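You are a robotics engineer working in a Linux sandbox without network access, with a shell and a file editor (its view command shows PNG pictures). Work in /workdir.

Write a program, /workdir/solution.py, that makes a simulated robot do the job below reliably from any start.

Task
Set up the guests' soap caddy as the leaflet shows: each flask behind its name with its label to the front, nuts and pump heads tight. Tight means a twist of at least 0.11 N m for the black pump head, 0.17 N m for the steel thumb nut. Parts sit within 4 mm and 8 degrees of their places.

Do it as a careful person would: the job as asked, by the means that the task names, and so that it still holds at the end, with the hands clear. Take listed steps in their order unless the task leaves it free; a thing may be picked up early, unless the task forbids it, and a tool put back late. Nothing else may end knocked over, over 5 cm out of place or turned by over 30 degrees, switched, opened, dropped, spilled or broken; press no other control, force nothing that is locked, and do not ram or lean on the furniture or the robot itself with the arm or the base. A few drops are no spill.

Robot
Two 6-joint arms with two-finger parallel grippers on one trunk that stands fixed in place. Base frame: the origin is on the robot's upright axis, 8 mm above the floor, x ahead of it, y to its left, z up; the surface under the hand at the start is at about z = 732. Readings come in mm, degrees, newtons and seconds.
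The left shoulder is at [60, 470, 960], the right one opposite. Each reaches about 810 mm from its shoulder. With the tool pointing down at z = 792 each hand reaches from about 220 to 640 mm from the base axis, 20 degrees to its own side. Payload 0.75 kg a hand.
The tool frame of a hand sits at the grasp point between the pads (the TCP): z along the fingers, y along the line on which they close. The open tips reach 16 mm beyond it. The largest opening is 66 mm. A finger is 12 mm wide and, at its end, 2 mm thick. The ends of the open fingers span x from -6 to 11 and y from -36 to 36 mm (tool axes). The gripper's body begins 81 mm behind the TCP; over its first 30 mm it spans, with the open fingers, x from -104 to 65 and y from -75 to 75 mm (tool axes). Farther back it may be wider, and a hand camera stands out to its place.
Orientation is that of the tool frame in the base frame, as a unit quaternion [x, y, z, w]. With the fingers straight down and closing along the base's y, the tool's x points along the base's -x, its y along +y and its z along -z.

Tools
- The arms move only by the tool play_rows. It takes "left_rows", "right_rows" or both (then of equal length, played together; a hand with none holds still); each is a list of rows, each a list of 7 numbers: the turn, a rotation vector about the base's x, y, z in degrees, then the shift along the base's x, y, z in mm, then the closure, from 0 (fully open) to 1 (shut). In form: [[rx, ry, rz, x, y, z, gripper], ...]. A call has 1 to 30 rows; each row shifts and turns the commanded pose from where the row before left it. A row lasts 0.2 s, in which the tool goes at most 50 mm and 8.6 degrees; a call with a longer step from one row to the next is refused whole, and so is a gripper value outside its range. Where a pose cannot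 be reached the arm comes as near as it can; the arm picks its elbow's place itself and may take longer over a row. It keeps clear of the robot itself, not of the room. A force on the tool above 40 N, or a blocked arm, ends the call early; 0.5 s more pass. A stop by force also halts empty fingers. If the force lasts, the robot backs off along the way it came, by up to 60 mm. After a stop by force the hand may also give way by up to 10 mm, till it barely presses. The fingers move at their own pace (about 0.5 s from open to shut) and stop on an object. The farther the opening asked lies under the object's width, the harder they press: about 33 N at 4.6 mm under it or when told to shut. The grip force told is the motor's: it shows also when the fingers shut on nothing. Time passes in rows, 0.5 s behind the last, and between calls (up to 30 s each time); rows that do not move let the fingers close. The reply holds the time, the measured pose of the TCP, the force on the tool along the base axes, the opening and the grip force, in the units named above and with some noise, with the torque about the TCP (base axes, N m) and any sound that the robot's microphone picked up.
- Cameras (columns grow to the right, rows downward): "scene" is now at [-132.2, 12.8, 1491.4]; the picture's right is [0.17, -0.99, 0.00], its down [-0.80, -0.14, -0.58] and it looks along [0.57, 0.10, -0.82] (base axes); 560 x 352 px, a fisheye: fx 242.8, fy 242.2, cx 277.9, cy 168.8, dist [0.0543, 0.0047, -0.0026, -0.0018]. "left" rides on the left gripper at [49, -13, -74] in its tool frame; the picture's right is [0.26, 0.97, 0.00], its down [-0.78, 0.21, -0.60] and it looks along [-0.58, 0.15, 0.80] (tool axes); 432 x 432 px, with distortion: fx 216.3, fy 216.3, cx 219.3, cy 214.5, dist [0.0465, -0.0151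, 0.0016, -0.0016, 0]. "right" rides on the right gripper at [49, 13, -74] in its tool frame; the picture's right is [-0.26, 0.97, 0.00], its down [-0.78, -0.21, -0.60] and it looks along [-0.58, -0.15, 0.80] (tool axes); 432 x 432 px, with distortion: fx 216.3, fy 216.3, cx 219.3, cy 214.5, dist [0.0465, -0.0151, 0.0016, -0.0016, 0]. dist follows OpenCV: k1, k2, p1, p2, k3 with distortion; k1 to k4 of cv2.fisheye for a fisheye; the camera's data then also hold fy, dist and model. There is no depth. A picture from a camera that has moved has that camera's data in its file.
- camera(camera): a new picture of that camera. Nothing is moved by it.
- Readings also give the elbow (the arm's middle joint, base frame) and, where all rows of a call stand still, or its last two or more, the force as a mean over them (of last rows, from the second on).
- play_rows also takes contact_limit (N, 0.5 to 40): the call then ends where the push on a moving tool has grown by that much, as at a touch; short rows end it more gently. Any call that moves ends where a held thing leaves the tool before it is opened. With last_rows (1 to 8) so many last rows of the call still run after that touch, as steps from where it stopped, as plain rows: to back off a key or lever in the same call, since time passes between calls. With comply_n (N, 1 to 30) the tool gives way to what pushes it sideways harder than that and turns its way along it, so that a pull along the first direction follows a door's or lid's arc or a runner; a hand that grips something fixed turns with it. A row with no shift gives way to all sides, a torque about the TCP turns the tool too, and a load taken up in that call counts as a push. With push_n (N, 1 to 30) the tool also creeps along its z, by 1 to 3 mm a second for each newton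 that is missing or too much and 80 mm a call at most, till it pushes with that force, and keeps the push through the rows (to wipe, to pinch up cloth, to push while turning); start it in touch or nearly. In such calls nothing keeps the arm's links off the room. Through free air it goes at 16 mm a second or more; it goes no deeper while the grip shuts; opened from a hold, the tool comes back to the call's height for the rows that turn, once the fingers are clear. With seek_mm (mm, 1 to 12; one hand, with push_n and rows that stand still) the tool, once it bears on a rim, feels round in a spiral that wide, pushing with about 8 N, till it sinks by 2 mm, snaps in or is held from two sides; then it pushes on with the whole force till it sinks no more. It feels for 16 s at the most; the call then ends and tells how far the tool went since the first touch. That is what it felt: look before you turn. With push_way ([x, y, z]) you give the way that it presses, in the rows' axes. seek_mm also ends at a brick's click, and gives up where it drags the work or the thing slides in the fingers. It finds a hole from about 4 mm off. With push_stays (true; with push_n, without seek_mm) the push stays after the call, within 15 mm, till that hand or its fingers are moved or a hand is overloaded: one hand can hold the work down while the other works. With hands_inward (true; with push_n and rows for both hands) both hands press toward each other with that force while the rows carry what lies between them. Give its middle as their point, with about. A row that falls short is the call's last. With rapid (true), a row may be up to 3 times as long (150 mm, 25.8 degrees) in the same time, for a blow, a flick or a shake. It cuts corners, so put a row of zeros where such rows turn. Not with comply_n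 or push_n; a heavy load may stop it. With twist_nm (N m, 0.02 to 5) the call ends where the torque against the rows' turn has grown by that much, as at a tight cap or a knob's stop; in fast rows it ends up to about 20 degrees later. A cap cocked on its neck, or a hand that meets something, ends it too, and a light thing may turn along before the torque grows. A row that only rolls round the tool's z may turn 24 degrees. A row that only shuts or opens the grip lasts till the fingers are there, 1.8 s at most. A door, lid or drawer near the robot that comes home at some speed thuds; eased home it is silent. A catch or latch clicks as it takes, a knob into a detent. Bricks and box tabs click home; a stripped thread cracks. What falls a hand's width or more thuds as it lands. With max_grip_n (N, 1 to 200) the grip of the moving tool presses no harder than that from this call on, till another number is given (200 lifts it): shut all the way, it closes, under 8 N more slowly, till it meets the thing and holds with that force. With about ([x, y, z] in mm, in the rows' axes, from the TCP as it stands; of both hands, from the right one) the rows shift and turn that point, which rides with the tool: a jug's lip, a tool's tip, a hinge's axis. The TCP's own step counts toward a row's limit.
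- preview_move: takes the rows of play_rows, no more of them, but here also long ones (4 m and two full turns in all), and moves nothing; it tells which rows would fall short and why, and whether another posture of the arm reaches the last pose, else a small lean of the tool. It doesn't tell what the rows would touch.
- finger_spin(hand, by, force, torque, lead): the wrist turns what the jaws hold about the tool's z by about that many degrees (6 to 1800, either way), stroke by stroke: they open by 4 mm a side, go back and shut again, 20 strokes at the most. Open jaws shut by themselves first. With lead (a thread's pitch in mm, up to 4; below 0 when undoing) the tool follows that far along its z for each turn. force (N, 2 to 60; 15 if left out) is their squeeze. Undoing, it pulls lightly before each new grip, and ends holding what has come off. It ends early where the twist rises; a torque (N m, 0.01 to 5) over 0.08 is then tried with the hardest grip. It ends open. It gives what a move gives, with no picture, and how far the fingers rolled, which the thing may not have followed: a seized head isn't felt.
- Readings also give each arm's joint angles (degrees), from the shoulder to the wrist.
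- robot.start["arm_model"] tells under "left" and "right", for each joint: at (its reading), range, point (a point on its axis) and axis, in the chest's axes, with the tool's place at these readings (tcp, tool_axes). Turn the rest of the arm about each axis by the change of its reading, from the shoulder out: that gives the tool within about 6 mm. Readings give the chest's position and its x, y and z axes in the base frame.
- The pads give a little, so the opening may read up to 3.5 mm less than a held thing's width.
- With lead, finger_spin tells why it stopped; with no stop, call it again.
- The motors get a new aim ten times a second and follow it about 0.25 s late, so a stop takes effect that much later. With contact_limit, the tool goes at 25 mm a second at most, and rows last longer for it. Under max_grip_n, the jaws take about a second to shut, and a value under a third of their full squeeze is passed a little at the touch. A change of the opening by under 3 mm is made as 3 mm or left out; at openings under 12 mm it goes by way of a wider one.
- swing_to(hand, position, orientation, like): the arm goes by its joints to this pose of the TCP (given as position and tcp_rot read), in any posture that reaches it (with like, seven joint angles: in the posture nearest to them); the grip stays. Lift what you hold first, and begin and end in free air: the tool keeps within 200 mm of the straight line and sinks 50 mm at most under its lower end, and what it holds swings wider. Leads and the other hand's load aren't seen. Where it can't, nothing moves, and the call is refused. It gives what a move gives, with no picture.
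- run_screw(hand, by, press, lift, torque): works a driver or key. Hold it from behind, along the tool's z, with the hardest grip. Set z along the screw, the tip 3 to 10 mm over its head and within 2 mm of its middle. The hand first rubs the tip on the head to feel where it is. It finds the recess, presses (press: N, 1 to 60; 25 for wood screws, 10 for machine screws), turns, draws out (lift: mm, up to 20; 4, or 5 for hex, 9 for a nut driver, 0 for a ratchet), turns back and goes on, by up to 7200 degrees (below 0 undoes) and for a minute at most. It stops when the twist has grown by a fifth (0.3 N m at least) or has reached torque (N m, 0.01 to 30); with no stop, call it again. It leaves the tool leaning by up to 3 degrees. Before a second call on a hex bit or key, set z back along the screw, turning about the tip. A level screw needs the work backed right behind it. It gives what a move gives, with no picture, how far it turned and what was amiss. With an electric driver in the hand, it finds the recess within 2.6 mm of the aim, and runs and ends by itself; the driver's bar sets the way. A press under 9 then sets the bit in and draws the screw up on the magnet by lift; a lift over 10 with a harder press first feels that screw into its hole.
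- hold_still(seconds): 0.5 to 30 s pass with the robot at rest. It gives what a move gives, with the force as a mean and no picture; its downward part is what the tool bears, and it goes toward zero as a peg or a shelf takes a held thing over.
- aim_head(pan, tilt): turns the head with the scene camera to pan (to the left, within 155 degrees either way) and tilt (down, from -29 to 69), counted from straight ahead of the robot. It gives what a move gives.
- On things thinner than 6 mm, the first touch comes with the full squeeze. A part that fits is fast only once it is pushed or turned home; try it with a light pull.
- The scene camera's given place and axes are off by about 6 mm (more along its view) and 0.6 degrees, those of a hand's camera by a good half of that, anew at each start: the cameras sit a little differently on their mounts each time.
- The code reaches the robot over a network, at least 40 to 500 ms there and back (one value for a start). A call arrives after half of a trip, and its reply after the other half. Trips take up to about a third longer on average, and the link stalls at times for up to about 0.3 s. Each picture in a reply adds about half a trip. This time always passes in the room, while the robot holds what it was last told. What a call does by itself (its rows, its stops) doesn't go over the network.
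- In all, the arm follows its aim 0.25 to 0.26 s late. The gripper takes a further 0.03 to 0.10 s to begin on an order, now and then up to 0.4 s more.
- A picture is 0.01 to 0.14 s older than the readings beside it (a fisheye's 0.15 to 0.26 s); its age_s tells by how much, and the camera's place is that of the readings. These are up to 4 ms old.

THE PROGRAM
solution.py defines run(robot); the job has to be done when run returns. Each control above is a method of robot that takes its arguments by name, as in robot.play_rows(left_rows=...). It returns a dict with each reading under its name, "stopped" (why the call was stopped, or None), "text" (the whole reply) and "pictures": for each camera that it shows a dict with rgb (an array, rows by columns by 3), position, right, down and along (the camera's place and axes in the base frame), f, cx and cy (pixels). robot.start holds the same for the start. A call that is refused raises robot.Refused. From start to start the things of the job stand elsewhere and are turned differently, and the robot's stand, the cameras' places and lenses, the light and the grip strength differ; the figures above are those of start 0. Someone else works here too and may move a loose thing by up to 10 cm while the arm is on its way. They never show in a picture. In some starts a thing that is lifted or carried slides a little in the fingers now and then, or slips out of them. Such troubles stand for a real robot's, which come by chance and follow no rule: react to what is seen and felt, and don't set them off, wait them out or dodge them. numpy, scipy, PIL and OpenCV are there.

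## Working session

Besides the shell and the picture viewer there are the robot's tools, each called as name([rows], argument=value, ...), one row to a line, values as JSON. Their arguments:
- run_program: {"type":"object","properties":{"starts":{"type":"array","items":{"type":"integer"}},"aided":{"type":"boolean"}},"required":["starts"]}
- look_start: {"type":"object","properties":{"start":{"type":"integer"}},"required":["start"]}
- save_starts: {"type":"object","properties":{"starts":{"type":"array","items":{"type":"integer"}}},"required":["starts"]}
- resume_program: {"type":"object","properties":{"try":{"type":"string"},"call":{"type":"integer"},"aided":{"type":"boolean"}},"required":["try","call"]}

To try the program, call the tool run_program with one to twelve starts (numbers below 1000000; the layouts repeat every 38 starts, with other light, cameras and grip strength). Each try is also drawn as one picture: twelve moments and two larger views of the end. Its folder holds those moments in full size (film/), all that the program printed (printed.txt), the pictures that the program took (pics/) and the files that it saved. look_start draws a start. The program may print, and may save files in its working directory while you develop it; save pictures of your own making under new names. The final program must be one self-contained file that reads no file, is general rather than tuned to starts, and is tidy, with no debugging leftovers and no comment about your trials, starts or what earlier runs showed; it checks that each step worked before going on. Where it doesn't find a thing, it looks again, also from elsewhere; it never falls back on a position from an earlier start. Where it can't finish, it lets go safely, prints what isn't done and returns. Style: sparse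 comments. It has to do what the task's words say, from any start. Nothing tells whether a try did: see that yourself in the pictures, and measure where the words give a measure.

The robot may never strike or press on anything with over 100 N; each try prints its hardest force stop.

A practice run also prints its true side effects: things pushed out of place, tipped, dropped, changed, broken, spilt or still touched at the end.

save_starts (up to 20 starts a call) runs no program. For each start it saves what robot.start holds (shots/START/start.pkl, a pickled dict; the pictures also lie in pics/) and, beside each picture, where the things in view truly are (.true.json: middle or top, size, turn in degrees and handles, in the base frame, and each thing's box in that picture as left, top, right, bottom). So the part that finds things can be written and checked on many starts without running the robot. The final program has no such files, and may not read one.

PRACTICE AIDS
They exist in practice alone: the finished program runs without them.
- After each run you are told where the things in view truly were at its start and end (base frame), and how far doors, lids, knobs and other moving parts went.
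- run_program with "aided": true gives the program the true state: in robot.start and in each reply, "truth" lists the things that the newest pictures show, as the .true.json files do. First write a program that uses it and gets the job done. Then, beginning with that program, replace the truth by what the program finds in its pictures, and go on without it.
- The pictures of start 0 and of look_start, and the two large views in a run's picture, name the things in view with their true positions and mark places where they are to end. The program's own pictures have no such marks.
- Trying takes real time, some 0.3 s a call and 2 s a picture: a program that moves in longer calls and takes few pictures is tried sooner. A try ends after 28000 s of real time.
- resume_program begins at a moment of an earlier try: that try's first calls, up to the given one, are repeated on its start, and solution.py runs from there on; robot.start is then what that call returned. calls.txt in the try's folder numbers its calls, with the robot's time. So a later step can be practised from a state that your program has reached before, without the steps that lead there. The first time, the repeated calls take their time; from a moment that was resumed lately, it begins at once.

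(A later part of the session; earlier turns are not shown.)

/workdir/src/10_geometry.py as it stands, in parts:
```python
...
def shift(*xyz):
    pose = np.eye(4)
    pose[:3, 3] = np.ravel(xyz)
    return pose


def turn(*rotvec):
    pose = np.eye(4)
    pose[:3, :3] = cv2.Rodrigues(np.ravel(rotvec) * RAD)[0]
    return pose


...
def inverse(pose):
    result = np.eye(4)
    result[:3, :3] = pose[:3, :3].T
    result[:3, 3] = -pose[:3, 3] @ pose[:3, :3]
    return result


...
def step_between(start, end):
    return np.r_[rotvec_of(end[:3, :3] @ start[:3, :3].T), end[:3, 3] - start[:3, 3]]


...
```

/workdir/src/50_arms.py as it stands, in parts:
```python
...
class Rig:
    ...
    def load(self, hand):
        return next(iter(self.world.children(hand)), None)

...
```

```bash
cd /workdir; cat src/80_job.py; cat dev/harness.py; cat dev/build.py dev/mkdev.sh dev/p.sh dev/ed.py
```

```text
# ---------------------------------------------------------------- the job

ATTEMPTS = 6


class Job(Worker):
    def __init__(self, robot):
        super().__init__(robot)
        self.done, self.setbacks, self.surveys, self.unsure = {}, Counter(), 0, True

    def begin(self):
        for hand, arm in self.arms.items():
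            arm.follow([raised(arm.tool, max(1060 - arm.tool[2, 3], 0))])
            arm.drive(np.linspace(arm.joints, joints_for(hand, park_pose(hand)), 12)[1:])
        self.call("aim_head", pan=0, tilt=50)
        for hand in HANDS:
            self.gauge_camera(hand)

    def survey(self):
        pictures = self.tour((0, 40, -30)[self.surveys % 3])
        self.surveys += 1
        self.take_stock(pictures, [*self.done.values(), *map(self.load, HANDS)])

    def miss(self, name, task):
        """How far a part is from its seat: tilt, yaw, sideways and upward."""
        pose = inverse(task.local) @ self.world.pose(name, task.holder)
        yaw = 0 if name in NUTS else min(abs(wrap(yaw_of(pose) - k)) for k in task.yaws)
        return vec(tilt_of(pose), yaw, norm(pose[:2, 3]), pose[2, 3])

    def part_for(self, task):
        """The part in the hand or on this seat, else one that stands near, else one that lies."""
        world = self.world
        begun = [k for step in STEPS for k in step if k.title in self.turned and k.title != task.title]
        names = [name for name in task.parts if name not in self.done.values() and not any(self.is_on(name, k) for k in begun)]
        known = [name for name in names if name in world.local and task.holder in world.local]
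        name = min(known, default=names[0], key=lambda k: (
            not self.held(k), self.miss(k, task)[0] > 45, self.miss(k, task)[2]))
        if name in PUMPS and not self.held(name) and (not known or tilt_of(world.pose(name)) > 45):
            if known or "stand" in world.local:
                points = (apply(world.pose(name), CORNERS[name]) if known
                          else apply(world.pose("stand"), box(SLOTS, (-45, 0, 45), (25,))))
                self.search(self.close_ups(points, 4, name if known else None), name)
        if name not in world.local or task.holder not in world.local:
            raise Setback(f"the {kind(name)} or its place is not to be seen")
        return name

    def is_on(self, name, task):
        return self.world.parent.get(name) == task.holder and self.miss(name, task)[2] < 10

    def perform(self, task):
        name, grip = self.part_for(task), None
        if name in FLASKS and not self.held(name):
            self.find_label(name)
        if not (self.is_on(name, task) and (task.title in self.turned or np.all(self.miss(name, task) < (4, 7, 3.5, 3)))):
            self.turned.pop(task.title, None)
            seats = [Move(0, None, task.holder, task.local @ spin(yaw), True) for yaw in task.yaws]
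            if name in PUMPS:
                seats += [Move(15 + abs(yaw) / 60, None, task.holder, task.local @ spin(yaw), True) for yaw in range(-160, 181, 20)]
            self.bring(name, seats)
            grip = self.held(name)
            if kind(name) not in THREADS:
                self.let_go(name, task.holder)
        if kind(name) in THREADS:
            if grip:
                self.park(other(grip.hand))
            self.leave_on(task.holder, name)
            self.turned.setdefault(task.title, 0)
            self.screw(name, task, grip)
        self.inspect(name, task)
        self.done[task.title] = name

    def inspect(self, name, task):
        world, thread = self.world, THREADS.get(kind(name))
        sunk = thread.pitch * thread.angle / 360 if thread else 0
        world.attach(name, task.holder)
        world.loosen(name, (0.5, 0.5, 1, 1, 1, 1.5))
        if not any([self.see(hand, name) for hand in HANDS]):
            pictures = self.close_ups(apply(world.pose(name), CORNERS[name][1::2]), 2, name)
            if not pictures or self.weigh(pictures, name) <= 0:
                raise Setback(f"the {name} is not in its place")
        if name in FLASKS:
            self.find_label(name)
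        self.trace("left", name, task.holder, task.local)
        if np.any(self.miss(name, task) > (4, 180 if thread else 7, 3.5, 3 - sunk)):
            raise Setback(f"the {name} does not sit right")
        seat = task.local @ shift(0, 0, -sunk) @ spin(yaw_of(world.local[name]))
        world.pin(name, task.holder, seat, (0.4, 0.4, FREE, 1.2, 1.2, 0.5))

    def regain(self, hand):
        """After a setback: takes a hand clear, with its part if it still has one that is not stuck."""
        world, arm, name = self.world, self.arms[hand], self.load(hand)
        arm.relax()
        if name and self.has_hold(hand):
            height = apply(world.pose(name, "table"), CORNERS[name])[:, 2].min()
            rise = np.clip(190 - height, 0, lift_from(None, name))
            if not arm.follow([within_reach(hand, raised(arm.tool, rise * k / 4)) for k in (1, 2, 3, 4)], pace=12):
                if self.find_in_hand(name, hand):
                    return
                self.set_down(name)
        if name:
            world.forget(name)
        if hand in self.grips and (name or Room(world).gaps(bulk_for(FULL_OPENING), arm.tool).min() < 25):
            self.withdraw(hand)

    def find_in_hand(self, name, hand):
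        """Finds out how far a part has swung between the pads. Tells whether it could."""
        world, pictures = self.world, [self.picture(hand)]
        if self.watch(other(hand), name, apply(world.pose(name), CORNERS[name])):
            pictures.append(self.picture(other(hand)))
        kept = world.state()
        guesses = [shift(PAD) @ turn(0, k, 0) @ shift(-PAD) @ world.local[name] for k in (0, -12, 12, -25, 25, -45, 45, -70, 70)]
        found = self.choose(pictures, name, hand, guesses, (1.5, 5, 1.5, 4, 0.3, 4))
        if found:
            world.labels.update(kept["labels"])
        else:
            world.restore(kept)
        return found

    def set_down(self, name):
        planner = Planner(self.world, name, self.held(name))
        move = planner.direct(some(planner.stops(), 200) + some(planner.free_spots(LYING["pump"] * (name in PUMPS)), 200))
        if not move.grip:
            raise Setback(f"no place to set the {name} down")
        self.put(name, move.grip.hand, move.holder, move.local)
        self.let_go(name, move.holder)

    def recover(self):
        for hand in HANDS:
            self.regain(hand)
        self.survey()

    def work(self):
        for step in STEPS:
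            while waiting := [task for task in step if task.title not in self.done]:
                if all(self.setbacks[task.title] >= ATTEMPTS for task in waiting):
                    return
                self.attempt(waiting)

    def attempt(self, tasks):
        task = min(tasks, key=lambda task: self.setbacks[task.title])
        try:
            if self.unsure:
                self.recover()
                self.unsure = False
            task = min((task for task in tasks if self.setbacks[task.title] < ATTEMPTS), key=self.precedence)
            self.perform(task)
            self.finished(task)
        except (Setback, self.robot.Refused) as setback:
            print(f"Setback at the {task.title}: {setback}")
            self.setbacks[task.title] += 1
            self.unsure = True

    def precedence(self, task):
        """A part in the hand comes first. Seats are filled from the side that is far from the loose parts."""
        world = self.world
        loose = [world.pose(name)[:3, 3] for name in world.things()
                 if kind(name) == kind(task.parts[0]) and name not in self.done.values()]
        far = norm((world.pose(task.holder) @ task.local)[:3, 3] - np.mean(loose, axis=0)) if loose and task.holder in world.local else 0
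        return not any(map(self.held, task.parts)), self.setbacks[task.title] // 2, -far

    def finish(self):
        """Leaves both hands empty and clear of the work."""
        for hand in HANDS * 2:
            try:
                self.regain(hand)
                if self.load(hand):
                    self.set_down(self.load(hand))
                self.park(hand)
            except (Setback, self.robot.Refused) as setback:
                print(setback)
        undone = [task.title for step in STEPS for task in step if task.title not in self.done]
        print("Not done: " + ", ".join(undone) if undone else "The caddy is set up.")


def run(robot):
    job = Job(robot)
    try:
        job.begin()
        job.work()
    finally:
        job.finish()
from core import *
import core, traceback
class DevJob(Job):
    n=0; calls=0; truth=None
    def call(self,control,**k):
        self.calls+=1
        super().call(control,**k); r=self.readings
        if r.get('truth'): self.truth=r['truth']
        pickle.dump((self.calls,control,k,{a:b for a,b in r.items() if a not in('pictures','text')},{h:self.world.pose(h) for h in HANDS}),open('calls.pkl','ab'))
        if r['stopped'] and 'torque grew' not in r['stopped'] or extra(r): print('!! [%d]'%self.calls,control,r['stopped'],extra(r))
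        return r['stopped']
    def snap(self,camera):
        self.calls+=1; r=self.robot.camera(camera=camera); self.last=r['pictures'][camera]
        if r.get('truth'): self.truth=r['truth']
        return Picture(camera,self.last,self.readings)
    def save(self,pic,marks=(),tag=''):
        w=self.world; d=dict(self.last)
        pickle.dump(dict(n=self.n,tag=f'[{self.calls}] {pic.camera} {tag}',hand=pic.camera,pic=d,pose=pic.pose,free=np.packbits(pic.free>.5),truth=self.truth,poses={k:w.pose(k) for k in w.local},
            reply={k:v for k,v in pic.readings.items() if k not in('pictures','truth','text')},marks=list(marks)),open('shots.pkl','ab'))
        self.n+=1
    looking=False
    def picture(self,camera):
        p=super().picture(camera)
        if not self.looking: print(f'#{self.n} [{self.calls}] {camera} plain'); self.save(p)
        return p
    def err(self,k):
        c=[tpose(t) for t in self.truth or [] if KIND.get(t['name'],'?') in k]
        return f' e{min((step_between(p,self.world.pose(k)) for p in c),key=lambda e:norm(e[3:]))[2:]}' if c else ''
    def look(self,camera,names):
        self.looking=True
        try: pic,M=super().look(camera,names)
        finally: self.looking=False
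        out=[f'{k[:6]} {m.score:.2f}/{m.length:.0f}/{m.surprise:.1f}'+(self.err(k) if k in('caddy',names[-1]) else '') for k,m in M.items() if m.length or k==names[-1]]
        print(f'#{self.n} [{self.calls}] {camera}',' | '.join(out))
        self.save(pic,[(m.outline.pixels,m.agreement) for m in M.values() if m.length],names[-1] if names else '')
        return pic,M
    def trace(self,tag,name,holder,local):
        w=self.world; h=w.parent[name]; r=self.readings
        print(f'  [{self.calls}] {tag} {name}',step_between(local,w.pose(name,holder)),*([r[h+'_wrist_force'],r[h+'_grip_width']] if h in HANDS else []))
    def checkpoint(self,tag=''):
        pickle.dump((self.world.__dict__,{h:(a.lead,a.closure) for h,a in self.arms.items()},{k:v for k,v in self.__dict__.items() if k not in('robot','world','arms','readings','last')}),open(f'state_{self.calls}.pkl','wb'))
        print('** CHECKPOINT',self.calls,'t',self.readings['time'],'cpu',round(time.process_time()),tag,flush=True)
    def restore(self,run,call):
        W,A,D=pickle.load(open(rundir(run)+f'/state_{call}.pkl','rb')); self.world.__dict__.update(W); self.__dict__.update(D); self.n=0
        for h,(l,c) in A.items(): self.arms[h].lead,self.arms[h].closure=l,c
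    def planned(self,name,m):
        g=m.grip; print(f'== [{self.calls}] {name} {g.hand} lean {g.lean} w{g.handling.width} to {m.holder} cost {m.cost:.1f}',m.local[:3,3],round(yaw_of(m.local)),m.final,flush=True)
    def stroked(self,name,task,h,angle,firmly,turned,stopped,twist):
        r=self.readings; w=self.world; T=self.truth or []; C=[t['yaw'] for t in T if ('bottle caddy' if name in NUTS else task.holder.split()[0]) in t['name']]
        y=[int(wrap(c-t["yaw"])) for t in T for c in C if kind(name) in t["name"] and norm(t["centre"]-w.pose(name)[:3,3])<35]
        print(f'  [{self.calls}] stroke {name} {h[0]}{self.grips[h].lean} w{r[h+"_grip_width"]} {"FIRM"*bool(firmly)} {turned:.0f}/{angle:.0f} sum {self.turned[task.title]:.0f} {"STOP"*bool(stopped)} Tz {twist:.2f} g{r[h+"_grip_force"]:.0f} y{y} F',np.round(r[h+'_wrist_force']),'pad',apply(inverse(w.pose(name))@w.pose(h),PAD))
    def tried(self,name,score):
        if name=='step': return print('   step',score[2:])
        self.scores=getattr(self,'scores',[])+[round(float(score),2)]
    def choose(self,pictures,name,holder,*a):
        self.scores=[]; r=super().choose(pictures,name,holder,*a)
        print('   choose',name,holder,self.scores,r,*([self.world.pose(name)[:3,3],self.err(name)] if r else [])); return r
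    def finished(self,task): self.checkpoint('done '+task.title)
    def recover(self):
        self.checkpoint('recover'); super().recover(); self.unsure=False; self.checkpoint('recovered')
def verdict(T):
    C=[tpose(t) for t in T if 'bottle caddy' in t['name']]; out=[]
    want={'dish':[(0,-31.1,17)],'teal':[(-62,ROW,81)],'pink':[(0,ROW,81)],'orange':[(62,ROW,81)],'lock':[(0,ROW,134)],'nut':[(x,ROW,145) for x in POSTS],'pump':[(x,ROW-7,113) for x in SLOTS]}
    for t in T if C else []:
        for k,W in want.items():
            if k in t['name']:
                e=min((apply(inverse(C[0]),t['centre'])-w for w in W),key=norm); y=wrap(t['yaw']-yaw_of(C[0]),180 if k in('dish','lock') else 1 if k=='nut' else 360)
                out.append(k[:2]+('' if norm(e)<2.6 and abs(y)<3 else f'{e}/{y:.0f}'))
    return ' '.join(out)
def devrun(robot,sec=7000,resume=None,stop=None):
    out=sys.stdout; sys.stdout=open('log.txt','w',buffering=1)
    watchdog(sec); job=DevJob(robot)
    if resume: job.restore(*resume)
    else: job.begin()
    try: job.work()
    except BaseException as e: print('!! CRASH',traceback.format_exc()); job.checkpoint('crash')
    job.finish(); job.checkpoint('end'); job.snap('scene'); sys.stdout=out
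    L=open('log.txt').read().split('\n'); n=0
    O=[]
    for l in L:
        if l.startswith('** '): n=l.split()[2]
        if l.startswith(('Setback','!!','Not done','The caddy')): O.append(f'{n} '+l.replace('Setback at the ','').replace('play_rows ','')[:90])
    print(*O[:7],*O[7:][-1:],sep='\n')
    print('pecks',sum('lowered' in l for l in L),'moves',sum(l.startswith('==') for l in L),'cpu',round(time.process_time()),verdict(job.truth or []))
import glob,re,sys
parts=[open(f).read().strip('\n') for f in sorted(glob.glob('/workdir/src/*.py'))]
text='\n\n\n'.join(parts)+'\n'
text=re.sub(r'(?m)^ *self\.(rig\.)?(trace|planned|stroked|tried|finished)\(.*\n','',text)
out=sys.argv[1] if len(sys.argv)>1 else '/workdir/solution.py'
compile(text,out,'exec'); open(out,'w').write(text); print(out,len(text.splitlines()),'lines; longest',max(map(len,text.splitlines())))
#!/bin/bash
# mkdev.sh [resume-tuple]
cat > /workdir/solution.py <<EOT
import sys; sys.path.insert(0,'/workdir/dev')
from harness import *
def run(robot): devrun(robot,${2:-7000},${1:-None})
EOT
#!/bin/bash
# p.sh RUN [grep-pattern] [width] [keep errors]
f=$(ls -d /workdir/runs/$1* | tail -1)/log.txt
if [ -n "$4" ]; then cat $f; else sed -E 's/ e\[[^]]*\]//g' $f; fi | sed -E 's/\| stand [^|]*//; s/\.0([],])/\1/g; s/  +/ /g; s/\[ /[/g' | grep -v ' plain$' | grep -E "${2:-.}" | cut -c1-${3:-170}
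def sub(f,a,b):
    import glob
    f=glob.glob('/workdir/src/'+f+'*')[0] if '/' not in f else '/workdir/'+f
    s=open(f).read(); assert s.count(a)==1,(f,s.count(a),a[:60]); open(f,'w').write(s.replace(a,b))
def swap(f,a,b,new):
    """replace from a up to (not including) b"""
    import glob
    f=glob.glob('/workdir/src/'+f+'*')[0] if '/' not in f else '/workdir/'+f
    s=open(f).read(); i=s.index(a); j=s.index(b,i+1) if b else len(s); open(f,'w').write(s[:i]+new+s[j:])
```

```bash
cd /workdir; cat dev/core.py; cat dev/show.py dev/calls.py dev/t_dish.py; ls runs | tail -12; du -sh runs; df -h . | tail -1
```

```text
import glob,sys,os
os.environ.setdefault('OPENBLAS_NUM_THREADS','1')
sys.path.insert(0,'/workdir/dev')
import pickle,time,json
from lib0 import loadshots,scatter,watchdog,extra
for _f in sorted(glob.glob('/workdir/src/*.py')):
    exec(compile(open(_f).read(),_f,'exec'))
np.set_printoptions(suppress=True,linewidth=200,precision=1)
cv2.setNumThreads(1)
def rundir(k): return sorted(glob.glob(f'/workdir/runs/{k}*'))[-1]
def draw(pic,marks=(),size=(432,432),roi=None,gam=0.6,text=''):
    im=(255*(pic.rgb[...,::-1]/255.)**gam).astype(np.uint8).copy()
    m=(pic.free<.5); im[m,0]=np.minimum(im[m,0].astype(int)+25,255)
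    H,W=im.shape[:2]; x0,y0,x1,y1=0,0,W,H
    if roi is not None:
        lo,hi=roi.min(0),roi.max(0); c=(lo+hi)/2; asp=size[0]/size[1]; w=min(max(hi[0]-lo[0]+16,(hi[1]-lo[1]+16)*asp),W,H*asp); h=w/asp
        x0=int(np.clip(c[0]-w/2,0,W-w)); y0=int(np.clip(c[1]-h/2,0,H-h)); x1=x0+int(w); y1=y0+int(h)
    sc=np.array(size)/[x1-x0,y1-y0]
    im=cv2.resize(im[y0:y1,x0:x1],size,interpolation=cv2.INTER_CUBIC)
    for px,good in marks:
        for p,g in zip(px,good):
            q=((p-[x0,y0]+.5)*sc-.5)
            cv2.circle(im,(int(q[0]*8),int(q[1]*8)),8 if sc[0]>2.2 else 3,(0,255,0) if g>.3 else (0,0,255),-1,cv2.LINE_AA,3)
    if not pic.fisheye: im=im[::-1,::-1].copy()
    for i,t in enumerate(text.split('\n')):
        cv2.putText(im,t,(3,14+15*i),0,.45,(0,0,0),3); cv2.putText(im,t,(3,14+15*i),0,.45,(0,255,255),1)
    return im
def montage(ims,nc,fn='/workdir/pics/m.png'):
    ims=list(ims)
    while len(ims)%nc: ims.append(ims[0]*0)
    cv2.imwrite(fn,np.vstack([np.hstack(ims[i:i+nc]) for i in range(0,len(ims),nc)]))
KIND={'black bottle caddy':'caddy','steel drip dish':'dish','silver lock plate':'plate','grey plate rest':'rest','grey drying stand':'stand','teal shampoo flask':'teal flask','pink conditioner flask':'pink flask','orange shower gel flask':'orange flask','steel thumb nut':'nut','black pump head':'pump'}
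def tpose(t):
    p=shift(*t['centre'])@spin(t['yaw'])
    return p@shift(0,7,25) if 'pump' in t['name'] else p@shift(0,0,-t['size'][2]/2)
def true_poses(T):
    out={}; n={'nut':list(NUTS),'pump':list(PUMPS)}
    for t in T:
        k=KIND.get(t['name'])
        if k: out[n[k].pop(0) if k in n else k]=tpose(t)
    return out
from core import *
S=loadshots(rundir(sys.argv[1])+'/shots.pkl'); idx=eval(sys.argv[2]); sz=int(sys.argv[3]) if len(sys.argv)>3 else 432; nc=int(sys.argv[4]) if len(sys.argv)>4 else 4; opt=sys.argv[5] if len(sys.argv)>5 else ''
ims=[]
for i in idx:
    if i>=len(S): break
    s=S[i]; p=Picture(s['hand'],s['pic'],None); p.free=np.unpackbits(s['free']).reshape(p.free.shape)*1.
    roi=np.concatenate([m[0] for m in s['marks']]) if 'z' in opt and s['marks'] else np.array([[130,110],[310,290]]) if 'c' in opt else None
    ims.append(draw(p,[] if 'n' in opt else s['marks'],(sz,sz),roi,text=f"{s['n']} {s['tag']}"))
montage(ims,nc); print(len(S))
from core import *
def load_calls(run):
    out=[]; f=open(rundir(run)+'/calls.pkl','rb')
    while True:
        try: out.append(pickle.load(f))
        except EOFError: return out
if __name__=='__main__':
    a,b=int(sys.argv[2]),int(sys.argv[3])
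    for n,c,k,r,P in load_calls(sys.argv[1]):
        if a<=n<=b:
            h='left' if 'left_rows' in k or k.get('hand')=='left' else 'right'
            rows=np.array(k.get(h+'_rows',[[0]*7]))
            print(n,h[0],len(rows),rows[:,:6].sum(0),round(rows[-1,6],2),{x:y for x,y in k.items() if 'rows' not in x},'P',apply(P[h],PAD),'w',r[h+'_grip_width'],'F',r[h+'_wrist_force'],'T',r[h+'_torque'][2],(r['stopped'] or '')[:50])
from core import *
def setup(s,first):
    p=Picture(s['hand'],s['pic'],None); p.free=np.unpackbits(s['free']).reshape(p.free.shape).astype(np.float32); p.pose=s['pose']; P=s['poses']
    names=sorted([k for k in SHAPES if k in P],key=lambda k:k!=first)
    B=[(SHAPES[k],P[k]) for k in names]+[(PLATFORM,np.eye(4))]
    for h in HANDS:
        if h!=s['hand']: B+=finger_bodies(P[h],s['reply'][h+'_grip_width'])+[(HAND,P[h])]
    return p,B
if __name__=='__main__':
    def slab(r,z): return [Solid(rounded(80,13,[(r,z-.3),(r,z)]),'table',top='steel'),Solid(rounded(80,13,[(r-.05,0),(r-.05,z-.2)]),'table',drawn=False)]
    M={'old':SHAPES['dish'],'slab':slab(5,13.5),'slab14':slab(5,14),'slab4.5':slab(4.5,14)}
    E={k:[] for k in M}; rng=np.random.default_rng(0)
    for st in (382,384,385,386,388,389,390):
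        S=loadshots(rundir(f'052_start{st}')+'/shots.pkl'); n=0
        for s in S:
            T=true_poses(s['truth'] or [])
            if s['hand']=='scene' or not all(k in T and k in s['poses'] for k in('dish','caddy')) or 'dish' not in s['tag']: continue
            loc=inverse(T['caddy'])@T['dish']
            if norm(loc[:3,3]-(0,-31.1,10))>2.7 or abs(loc[2,3]-10)>0.6: continue
            p,B=setup(s,'dish'); true=s['poses']['caddy']@loc; n+=1
            if n>7: break
            for k,m in M.items():
                d=vec(1.5,1.5,1.5,1.5,1.5,2); g=true@nudged(np.eye(4),rng.normal(size=6)*d*.5)
                r=Match(p,[(m,g)]+B[1:],g,np.diag(d**2))
                if r.length>50: E[k].append(np.r_[step_between(loc,inverse(s['poses']['caddy'])@r.pose),r.score*10])
    for k,e in E.items(): e=np.array(e); print(k,len(e),'mean',e.mean(0),'sd',e.std(0),'max',np.abs(e).max(0))
050_start384
051_start386
052_start380
052_start381
052_start382
052_start383
052_start384
052_start385
052_start386
052_start388
052_start389
052_start390
4.8G	runs
/dev/vda        252G  6.7G   75G   9% /
```

```bash
cd /workdir; dev/p.sh 052_start388 'pump|Setback|CHECK' 150 | grep -v choose | grep -v '^#' | tail -50
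```

```text
 [884] stroke third pump r38 w30.7 113/112 sum 346 Tz 0.19 g33 y[-22] F [-9. -13. -1.] pad [-1.7 3.1 13.8]
 [899] stroke third pump r30 w30.7 FIRM 14/14 sum 359 Tz 0.05 g33 y[-8] F [-9. -11. 0.] pad [-0. -0.4 16.7]
 [911] stroke third pump l30 w31.2 90/90 sum 449 Tz 0.11 g33 y[82] F [-12. 10. -0.] pad [1.3 -1.1 15.7]
 [926] stroke third pump r30 w31.2 105/105 sum 554 Tz 0.07 g32 y[141] F [-9. -14. 0.] pad [0.2 0.9 13. ]
 [938] stroke third pump r38 w30.7 82/82 sum 637 Tz 0.16 g33 y[-140] F [-9. -14. 1.] pad [-0.3 -0.8 15.9]
 [949] stroke third pump r30 w30.9 83/83 sum 720 Tz 0.00 g33 y[-124] F [-3. -6. 0.] pad [-1.3 0.5 11.9]
Setback at the pump head on the teal flask: the grip missed the third pump
** CHECKPOINT 961 t 1717.7 cpu 122 recover
** CHECKPOINT 989 t 1762.6 cpu 125 recovered
== [989] second pump right lean 30 w31.5 to pink flask cost 1.1 [0. 0. 134.] 2 True
 [1022] lowered second pump [-0. -0. 0.1 -0.3 -0.3 3.1] [-1.5, -2.2, 1.4] 30.7
 [1024] down second pump [0.4 -0.1 -0.1 -0.1 0.2 1. ] [2.4, 3.9, 9.6] 30.7
 [1025] stroke second pump r30 w30.7 25/25 sum 25 Tz 0.11 g33 y[25] F [-8. -9. 2.] pad [-0.2 -2. 11. ]
 [1037] stroke second pump r30 w31.2 135/135 sum 160 Tz 0.11 g33 y[159] F [-9. -11. -0.] pad [0.2 -1.9 15.2]
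 [1047] stroke second pump r30 w30.7 105/105 sum 265 Tz 0.11 g33 y[-98] F [-8. -12. 1.] pad [0.2 -1. 13.7]
 [1057] stroke second pump r20 w30.7 120/120 sum 385 Tz 0.10 g33 y[21] F [-10. -11. 1.] pad [-0.4 0. 14.2]
 [1070] stroke second pump r30 w31.2 120/120 sum 505 Tz 0.11 g33 y[141] F [-7. -10. 0.] pad [-0.5 -1.1 14. ]
 [1082] stroke second pump r20 w31.2 105/105 sum 610 Tz -0.03 g33 y[-114] F [4. 4. 4.] pad [0.1 -1.2 12.2]
 [1096] stroke second pump r20 w31.2 109/110 sum 719 Tz 0.28 g33 y[-5] F [-8. -10. 0.] pad [-0.3 0.8 12.5]
 [1106] stroke second pump r20 w30.7 FIRM 6/14 sum 725 STOP Tz 0.15 g33 y[0] F [-2. -2. 2.] pad [-0.6 -0.8 14.8]
 [1116] stroke second pump r20 w30.7 FIRM 1/14 sum 726 STOP Tz -0.07 g33 y[-1] F [4. 5. 6.] pad [-0.9 0.5 15. ]
 [1120] left second pump [-0. -0.2 -2. 0.2 0. -4.6]
** CHECKPOINT 1120 t 2002.5 cpu 131 done pump head on the pink flask
== [1120] first pump right lean 10 w31.5 to orange flask cost 0.2 [0. 0. 134.] 2 True
 [1151] lowered first pump [-1.4 -1.1 0. -0.5 0.8 1.3] [-5.6, -3.1, 1.1] 30.4
 [1153] down first pump [-0.3 -0.5 0.2 -0.8 0.6 1.1] [8.4, 5, 4.4] 30.4
 [1154] stroke first pump r10 w30.4 82/82 sum 82 Tz 0.10 g33 y[77] F [-12. -10. -1.] pad [-0.6 -1.3 9.4]
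 [1168] stroke first pump r0 w30.7 242/242 sum 325 Tz 0.05 g33 y[-40] F [13. 9. 2.] pad [-0. 0.2 11.1]
 [1182] stroke first pump r0 w30.7 243/242 sum 567 Tz 0.04 g33 y[-160] F [12. 9. 0.] pad [0.5 -0.4 13.2]
 [1197] stroke first pump r0 w30.7 140/153 sum 707 STOP Tz -0.02 g33 y[-18] F [5. 4. 2.] pad [-0.9 0.6 14.5]
 [1209] stroke first pump r0 w30.4 FIRM 13/14 sum 721 Tz 0.22 g33 y[-7] F [-4. -1. 1.] pad [0.5 0.1 11.9]
 [1219] stroke first pump r0 w30.4 FIRM 5/14 sum 726 STOP Tz 0.08 g32 y[-4] F [-5. -3. -1.] pad [0.5 -0.3 12.6]
 [1223] left first pump [-0.1 0.3 2.3 -0.2 -0.1 -4.6]
** CHECKPOINT 1223 t 2191.2 cpu 136 done pump head on the orange flask
 [1238] stroke third pump l30 w30.9 FIRM 14/14 sum 734 Tz 0.04 g33 y[-110] F [8. -12. -2.] pad [-0.7 -1.1 17.1]
 [1249] stroke third pump l30 w30.7 FIRM 14/14 sum 748 Tz 0.04 g33 y[-96] F [10. -11. 0.] pad [-0.3 1.7 17.7]
 [1259] stroke third pump l30 w31.2 FIRM 14/14 sum 762 Tz 0.10 g33 y[-91] F [10. -15. -4.] pad [0.1 0.8 13.4]
 [1270] stroke third pump l30 w31.2 FIRM 14/14 sum 776 Tz 0.09 g33 y[-86] F [2. -5. -0.] pad [-0.5 1.1 16.9]
 [1280] stroke third pump l30 w31.2 FIRM 14/14 sum 789 Tz 0.07 g34 y[-85] F [6. -11. -1.] pad [-0.6 0.7 14.5]
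 [1290] stroke third pump l30 w31.2 FIRM 14/14 sum 803 Tz 0.08 g32 y[-83] F [7. -11. -1.] pad [-1. -0.4 14.2]
 [1300] stroke third pump l30 w31.2 FIRM 14/14 sum 817 Tz 0.09 g33 y[-79] F [11. -13. -3.] pad [-1.6 0.6 15. ]
 [1309] stroke third pump l30 w31.2 FIRM 14/14 sum 831 Tz 0.06 g33 y[-89] F [7. -10. 0.] pad [-0.8 1.1 17.1]
 [1318] stroke third pump l30 w31.2 FIRM 14/14 sum 845 Tz 0.04 g33 y[-80] F [6. -8. -1.] pad [-1. 1.2 15.2]
 [1329] stroke third pump l30 w31.2 60/60 sum 720 Tz 0.03 g33 y[-44] F [-12. 12. -0.] pad [-1.5 0.6 16.9]
 [1338] stroke third pump l38 w31.2 FIRM 14/14 sum 734 Tz 0.10 g33 y[-33] F [-9. 9. -0.] pad [-1.1 0.3 16.4]
 [1352] stroke third pump l38 w30.7 FIRM 13/14 sum 747 Tz 0.15 g33 y[-22] F [9. -14. -0.] pad [-0.7 -0.9 18.5]
 [1363] stroke third pump l38 w31.2 FIRM 13/14 sum 760 Tz 0.28 g34 y[-9] F [9. -14. -2.] pad [0.1 -0.6 15. ]
 [1367] left third pump [0.4 0.2 -104.8 -0.5 -0.6 -4.6]
** CHECKPOINT 1367 t 2443.1 cpu 140 done pump head on the teal flask
** CHECKPOINT 1374 t 2456.0 cpu 140 end
```

```bash
cd /workdir; grep -il 'crack' runs/*/printed.txt runs/*/log.txt 2>/dev/null | head; for s in 380 381 389 390; do echo "--$s"; dev/p.sh 052_start$s 'stroke .* pump|Setback' 100 | sed 's/stroke //; s/ F \[.*//'; done | cut -c1-80
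```

```text
--380
Setback at the drip dish: the dish is not where it was
Setback at the drip dish: the dish does not go into its place
Setback at the drip dish: the grip missed the dish
Setback at the drip dish: the dish does not go into its place
Setback at the orange flask: the grip missed the orange flask
Setback at the orange flask: the orange flask does not go into its place
Setback at the left thumb nut: the second nut does not go into its place
 [1324] third pump l45 w31.3 97/98 sum 97 Tz 0.12 g26 y[94]
 [1338] third pump l38 w31.3 60/60 sum 157 Tz 0.15 g26 y[152]
 [1349] third pump l30 w31.0 98/98 sum 254 Tz 0.11 g26 y[-111]
 [1364] third pump l38 w31.3 113/112 sum 367 Tz 0.16 g26 y[-1]
 [1378] third pump l30 w31.0 97/98 sum 464 Tz 0.12 g27 y[96]
 [1389] third pump l38 w31.3 53/52 sum 517 Tz 0.11 g26 y[149]
 [1399] third pump l30 w31.0 98/98 sum 615 Tz 0.10 g26 y[-114]
 [1409] third pump l38 w31.3 105/105 sum 720 Tz 0.29 g26 y[-10]
 [1421] third pump l20 w31.0 FIRM 2/14 sum 721 STOP Tz -0.04 g26 y[-7]
 [1434] third pump l20 w31.0 FIRM 7/14 sum 729 STOP Tz 0.00 g26 y[-2]
 [1535] second pump r38 w31.3 60/60 sum 60 Tz 0.14 g26 y[58]
 [1545] second pump r38 w31.3 90/90 sum 150 Tz 0.08 g26 y[147]
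 [1557] second pump l45 w20.2 90/90 sum 240 Tz 0.13 g26 y[-123]
 [1567] second pump r38 w31.3 83/82 sum 323 Tz 0.09 g26 y[-39]
 [1581] second pump r45 w31.3 98/98 sum 421 Tz 0.15 g26 y[57]
 [1595] second pump r45 w31.0 105/105 sum 526 Tz 0.13 g27 y[164]
 [1607] second pump l45 w20.5 90/90 sum 616 Tz 0.14 g26 y[-109]
 [1618] second pump r45 w31.3 104/104 sum 720 Tz 0.28 g26 y[-6]
 [1631] second pump r38 w31.3 FIRM 11/14 sum 731 STOP Tz 0.00 g26 y[3]
 [1641] second pump r38 w31.3 FIRM 4/14 sum 735 STOP Tz 0.02 g26 y[4]
 [1681] first pump r38 w31.3 83/82 sum 83 Tz 0.13 g26 y[85]
 [1692] first pump r30 w31.0 135/135 sum 218 Tz 0.12 g26 y[-144]
 [1701] first pump r30 w31.3 128/128 sum 346 Tz 0.14 g26 y[-22]
 [1711] first pump r38 w31.3 105/105 sum 451 Tz 0.10 g26 y[81]
 [1725] first pump r30 w31.0 127/128 sum 578 Tz 0.04 g26 y[-152]
 [1738] first pump r30 w31.3 135/135 sum 713 Tz 0.17 g26 y[-17]
 [1748] first pump r20 w31.3 FIRM 13/14 sum 726 Tz 0.19 g26 y[-4]
 [1757] first pump r20 w31.3 FIRM 10/14 sum 737 STOP Tz -0.01 g26 y[4]
--381
Setback at the drip dish: the dish does not go into its place
Setback at the drip dish: the dish does not sit right
 [817] third pump r20 w30.5 30/30 sum 30 Tz 0.04 g29 y[28]
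 [828] third pump r0 w30.5 242/242 sum 273 Tz 0.08 g29 y[-90]
 [842] third pump r0 w30.5 217/218 sum 490 Tz 0.03 g28 y[127]
 [854] third pump r0 w30.8 229/230 sum 719 Tz 0.23 g29 y[-6]
 [867] third pump r0 w30.8 FIRM 6/14 sum 726 STOP Tz 0.07 g29 y[0]
 [880] third pump r0 w30.5 FIRM 1/14 sum 727 STOP Tz -0.02 g29 y[0]
 [915] second pump r0 w31.4 90/90 sum 90 Tz 0.04 g29 y[87]
 [925] second pump r0 w30.8 225/225 sum 315 Tz 0.06 g29 y[-50]
 [936] second pump r0 w30.8 242/242 sum 557 Tz 0.06 g30 y[-167]
 [947] second pump r0 w31.3 162/163 sum 719 STOP Tz 0.10 g29 y[-7]
 [958] second pump r0 w30.8 FIRM 7/14 sum 726 STOP Tz -0.02 g29 y[-2]
 [966] second pump r0 w30.9 FIRM 1/14 sum 727 STOP Tz -0.06 g29 y[-3]
 [1002] first pump r0 w30.5 83/82 sum 83 Tz 0.00 g29 y[83]
 [1016] first pump r0 w30.8 240/240 sum 322 Tz 0.03 g29 y[-36]
 [1028] first pump r0 w30.8 242/242 sum 565 Tz 0.04 g28 y[-155]
 [1041] first pump r0 w31.3 154/155 sum 719 Tz 0.26 g28 y[-1]
 [1051] first pump r0 w30.8 FIRM 3/14 sum 722 STOP Tz -0.04 g29 y[-1]
 [1061] first pump r0 w30.8 FIRM 1/14 sum 723 STOP Tz -0.05 g29 y[-1]
--389
Setback at the orange flask: the orange flask does not go into its place
Setback at the right thumb nut: the grip missed the first nut
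Setback at the left thumb nut: the second nut does not go into its place
 [776] third pump r10 w31.2 74/75 sum 74 Tz 0.05 g33 y[70]
 [787] third pump r0 w30.4 242/242 sum 316 Tz 0.06 g32 y[-48]
 [801] third pump r0 w30.8 242/242 sum 559 Tz 0.02 g33 y[-164]
 [810] third pump r0 w30.8 155/161 sum 714 STOP Tz -0.01 g33 y[-9]
 [822] third pump r0 w30.8 FIRM 12/14 sum 726 Tz 0.47 g33 y[-1]
 [830] third pump r0 w30.4 FIRM 2/14 sum 727 STOP Tz 0.00 g33 y[-2]
 [862] second pump r0 w31.2 100/100 sum 100 Tz -0.01 g33 y[96]
 [876] second pump r0 w30.8 232/232 sum 332 Tz -0.01 g33 y[-33]
 [890] second pump r0 w30.8 242/242 sum 575 Tz 0.07 g33 y[-150]
 [902] second pump r0 w31.2 144/145 sum 718 STOP Tz 0.08 g33 y[-9]
 [912] second pump r0 w30.8 FIRM 7/14 sum 726 STOP Tz 0.03 g32 y[-3]
 [921] second pump r0 w30.8 FIRM 1/14 sum 727 STOP Tz -0.05 g33 y[-4]
 [956] first pump r0 w30.4 100/100 sum 100 Tz 0.04 g33 y[99]
 [968] first pump r0 w30.8 240/240 sum 340 Tz 0.10 g33 y[-23]
 [979] first pump r0 w30.8 242/242 sum 582 Tz 0.00 g33 y[-139]
 [994] first pump r0 w31.2 136/138 sum 717 STOP Tz -0.04 g33 y[-5]
 [1003] first pump r0 w30.4 FIRM 6/14 sum 723 STOP Tz 0.07 g34 y[0]
 [1014] first pump r0 w30.8 FIRM 1/14 sum 724 STOP Tz -0.06 g33 y[-1]
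--390
Setback at the left thumb nut: the caddy is not where it was
 [732] third pump l20 w30.7 89/90 sum 89 Tz 0.10 g33 y[89]
 [749] third pump l0 w30.7 242/242 sum 332 Tz 0.05 g33 y[-30]
 [760] third pump l0 w30.7 242/242 sum 574 Tz 0.05 g33 y[-148]
 [769] third pump l0 w30.7 142/146 sum 716 STOP Tz -0.01 g33 y[-5]
 [780] third pump l0 w30.7 FIRM 11/14 sum 727 STOP Tz 0.02 g33 y[3]
 [791] third pump l0 w30.7 FIRM 1/14 sum 728 STOP Tz -0.02 g33 y[2]
Setback at the pump head on the pink flask: the right hand cannot reach so far
 [865] second pump l10 w30.7 127/128 sum 127 Tz 0.05 g33 y[124]
 [877] second pump l20 w31.4 150/150 sum 277 Tz 0.10 g33 y[-92]
 [886] second pump l20 w31.4 60/60 sum 337 Tz 0.11 g33 y[-33]
 [899] second pump l20 w31.4 149/150 sum 486 Tz 0.09 g32 y[117]
 [909] second pump l20 w31.4 150/150 sum 636 Tz 0.13 g33 y[-93]
 [918] second pump l20 w31.4 67/68 sum 702 Tz 0.12 g34 y[-28]
 [930] second pump l10 w30.7 17/18 sum 719 Tz 0.20 g33 y[-12]
 [939] second pump l10 w30.7 FIRM 9/14 sum 728 STOP Tz -0.03 g33 y[-3]
 [954] second pump l10 w30.7 FIRM 1/14 sum 730 STOP Tz -0.03 g32 y[-2]
 [992] first pump r30 w30.7 100/100 sum 100 Tz 0.08 g33 y[98]
 [1004] first pump r20 w31.4 127/128 sum 228 Tz 0.06 g33 y[-135]
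 [1018] first pump r20 w30.7 135/135 sum 362 Tz 0.06 g33 y[0]
 [1028] first pump r20 w31.4 135/135 sum 497 Tz 0.08 g33 y[134]
 [1038] first pump r20 w31.4 97/98 sum 595 Tz 0.09 g32 y[-129]
 [1049] first pump r20 w30.7 124/125 sum 719 STOP Tz -0.04 g33 y[-5]
 [1060] first pump r20 w31.4 FIRM 4/14 sum 723 STOP Tz -0.03 g34 y[-1]
 [1072] first pump r20 w31.4 FIRM 1/14 sum 724 STOP Tz -0.09 g33 y[-2]
```

```bash
cd /workdir/dev; cat > t_mnt.py <<'E'
from core import *
out=[]
for d in sorted(glob.glob('/workdir/shots/*/start.pkl'),key=lambda d:int(d.split('/')[-2])):
    s=pickle.load(open(d,'rb')); row=[int(d.split('/')[-2])]
    for h in HANDS:
        p=s['pictures'][h]; g=shift(p['position']); g[:3,:3]=Rotation.from_matrix(np.array([p['right'],p['down'],p['along']]).T).as_matrix()
        r=shift(s[h+'_position'])@turn(Rotation.from_quat(s[h+'_tcp_rot']).as_rotvec(degrees=True))
        row+=list(step_between(CAMERA_MOUNT[h],inverse(r)@g))
    out.append(row)
out=np.array(out); print(len(out),out[:,1:].std(0)); print(out[np.abs(out[:,1:]).max(1)>1.5][:14]); print((np.abs(out[:,1:]).max(1)>1.5).sum())
E
timeout 300 python3 t_mnt.py
```

```text
140 [0.1 0.1 0.1 0.3 0.2 0.3 0.1 0.1 0.1 0.4 0.2 0.5]
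[[ 15.    0.2   0.1   0.1  -0.2  -0.1   0.2   0.2  -0.1   0.   -2.3  -0.4   3.1]
 [ 47.    0.1   0.2  -0.   -0.    0.3   0.1   0.1   0.1   0.    1.6   0.3   1.3]
 [ 67.   -0.1   0.1   0.   -1.9   0.6   2.2   0.1   0.    0.   -0.2   0.   -0.2]
 [104.   -0.    0.1   0.1  -0.1  -0.    0.    0.   -0.1   0.1  -2.   -0.6   3.2]
 [157.   -0.1  -0.1  -0.   -0.9   0.4   1.7   0.1  -0.2   0.1  -0.    0.1  -0.2]]
5
```

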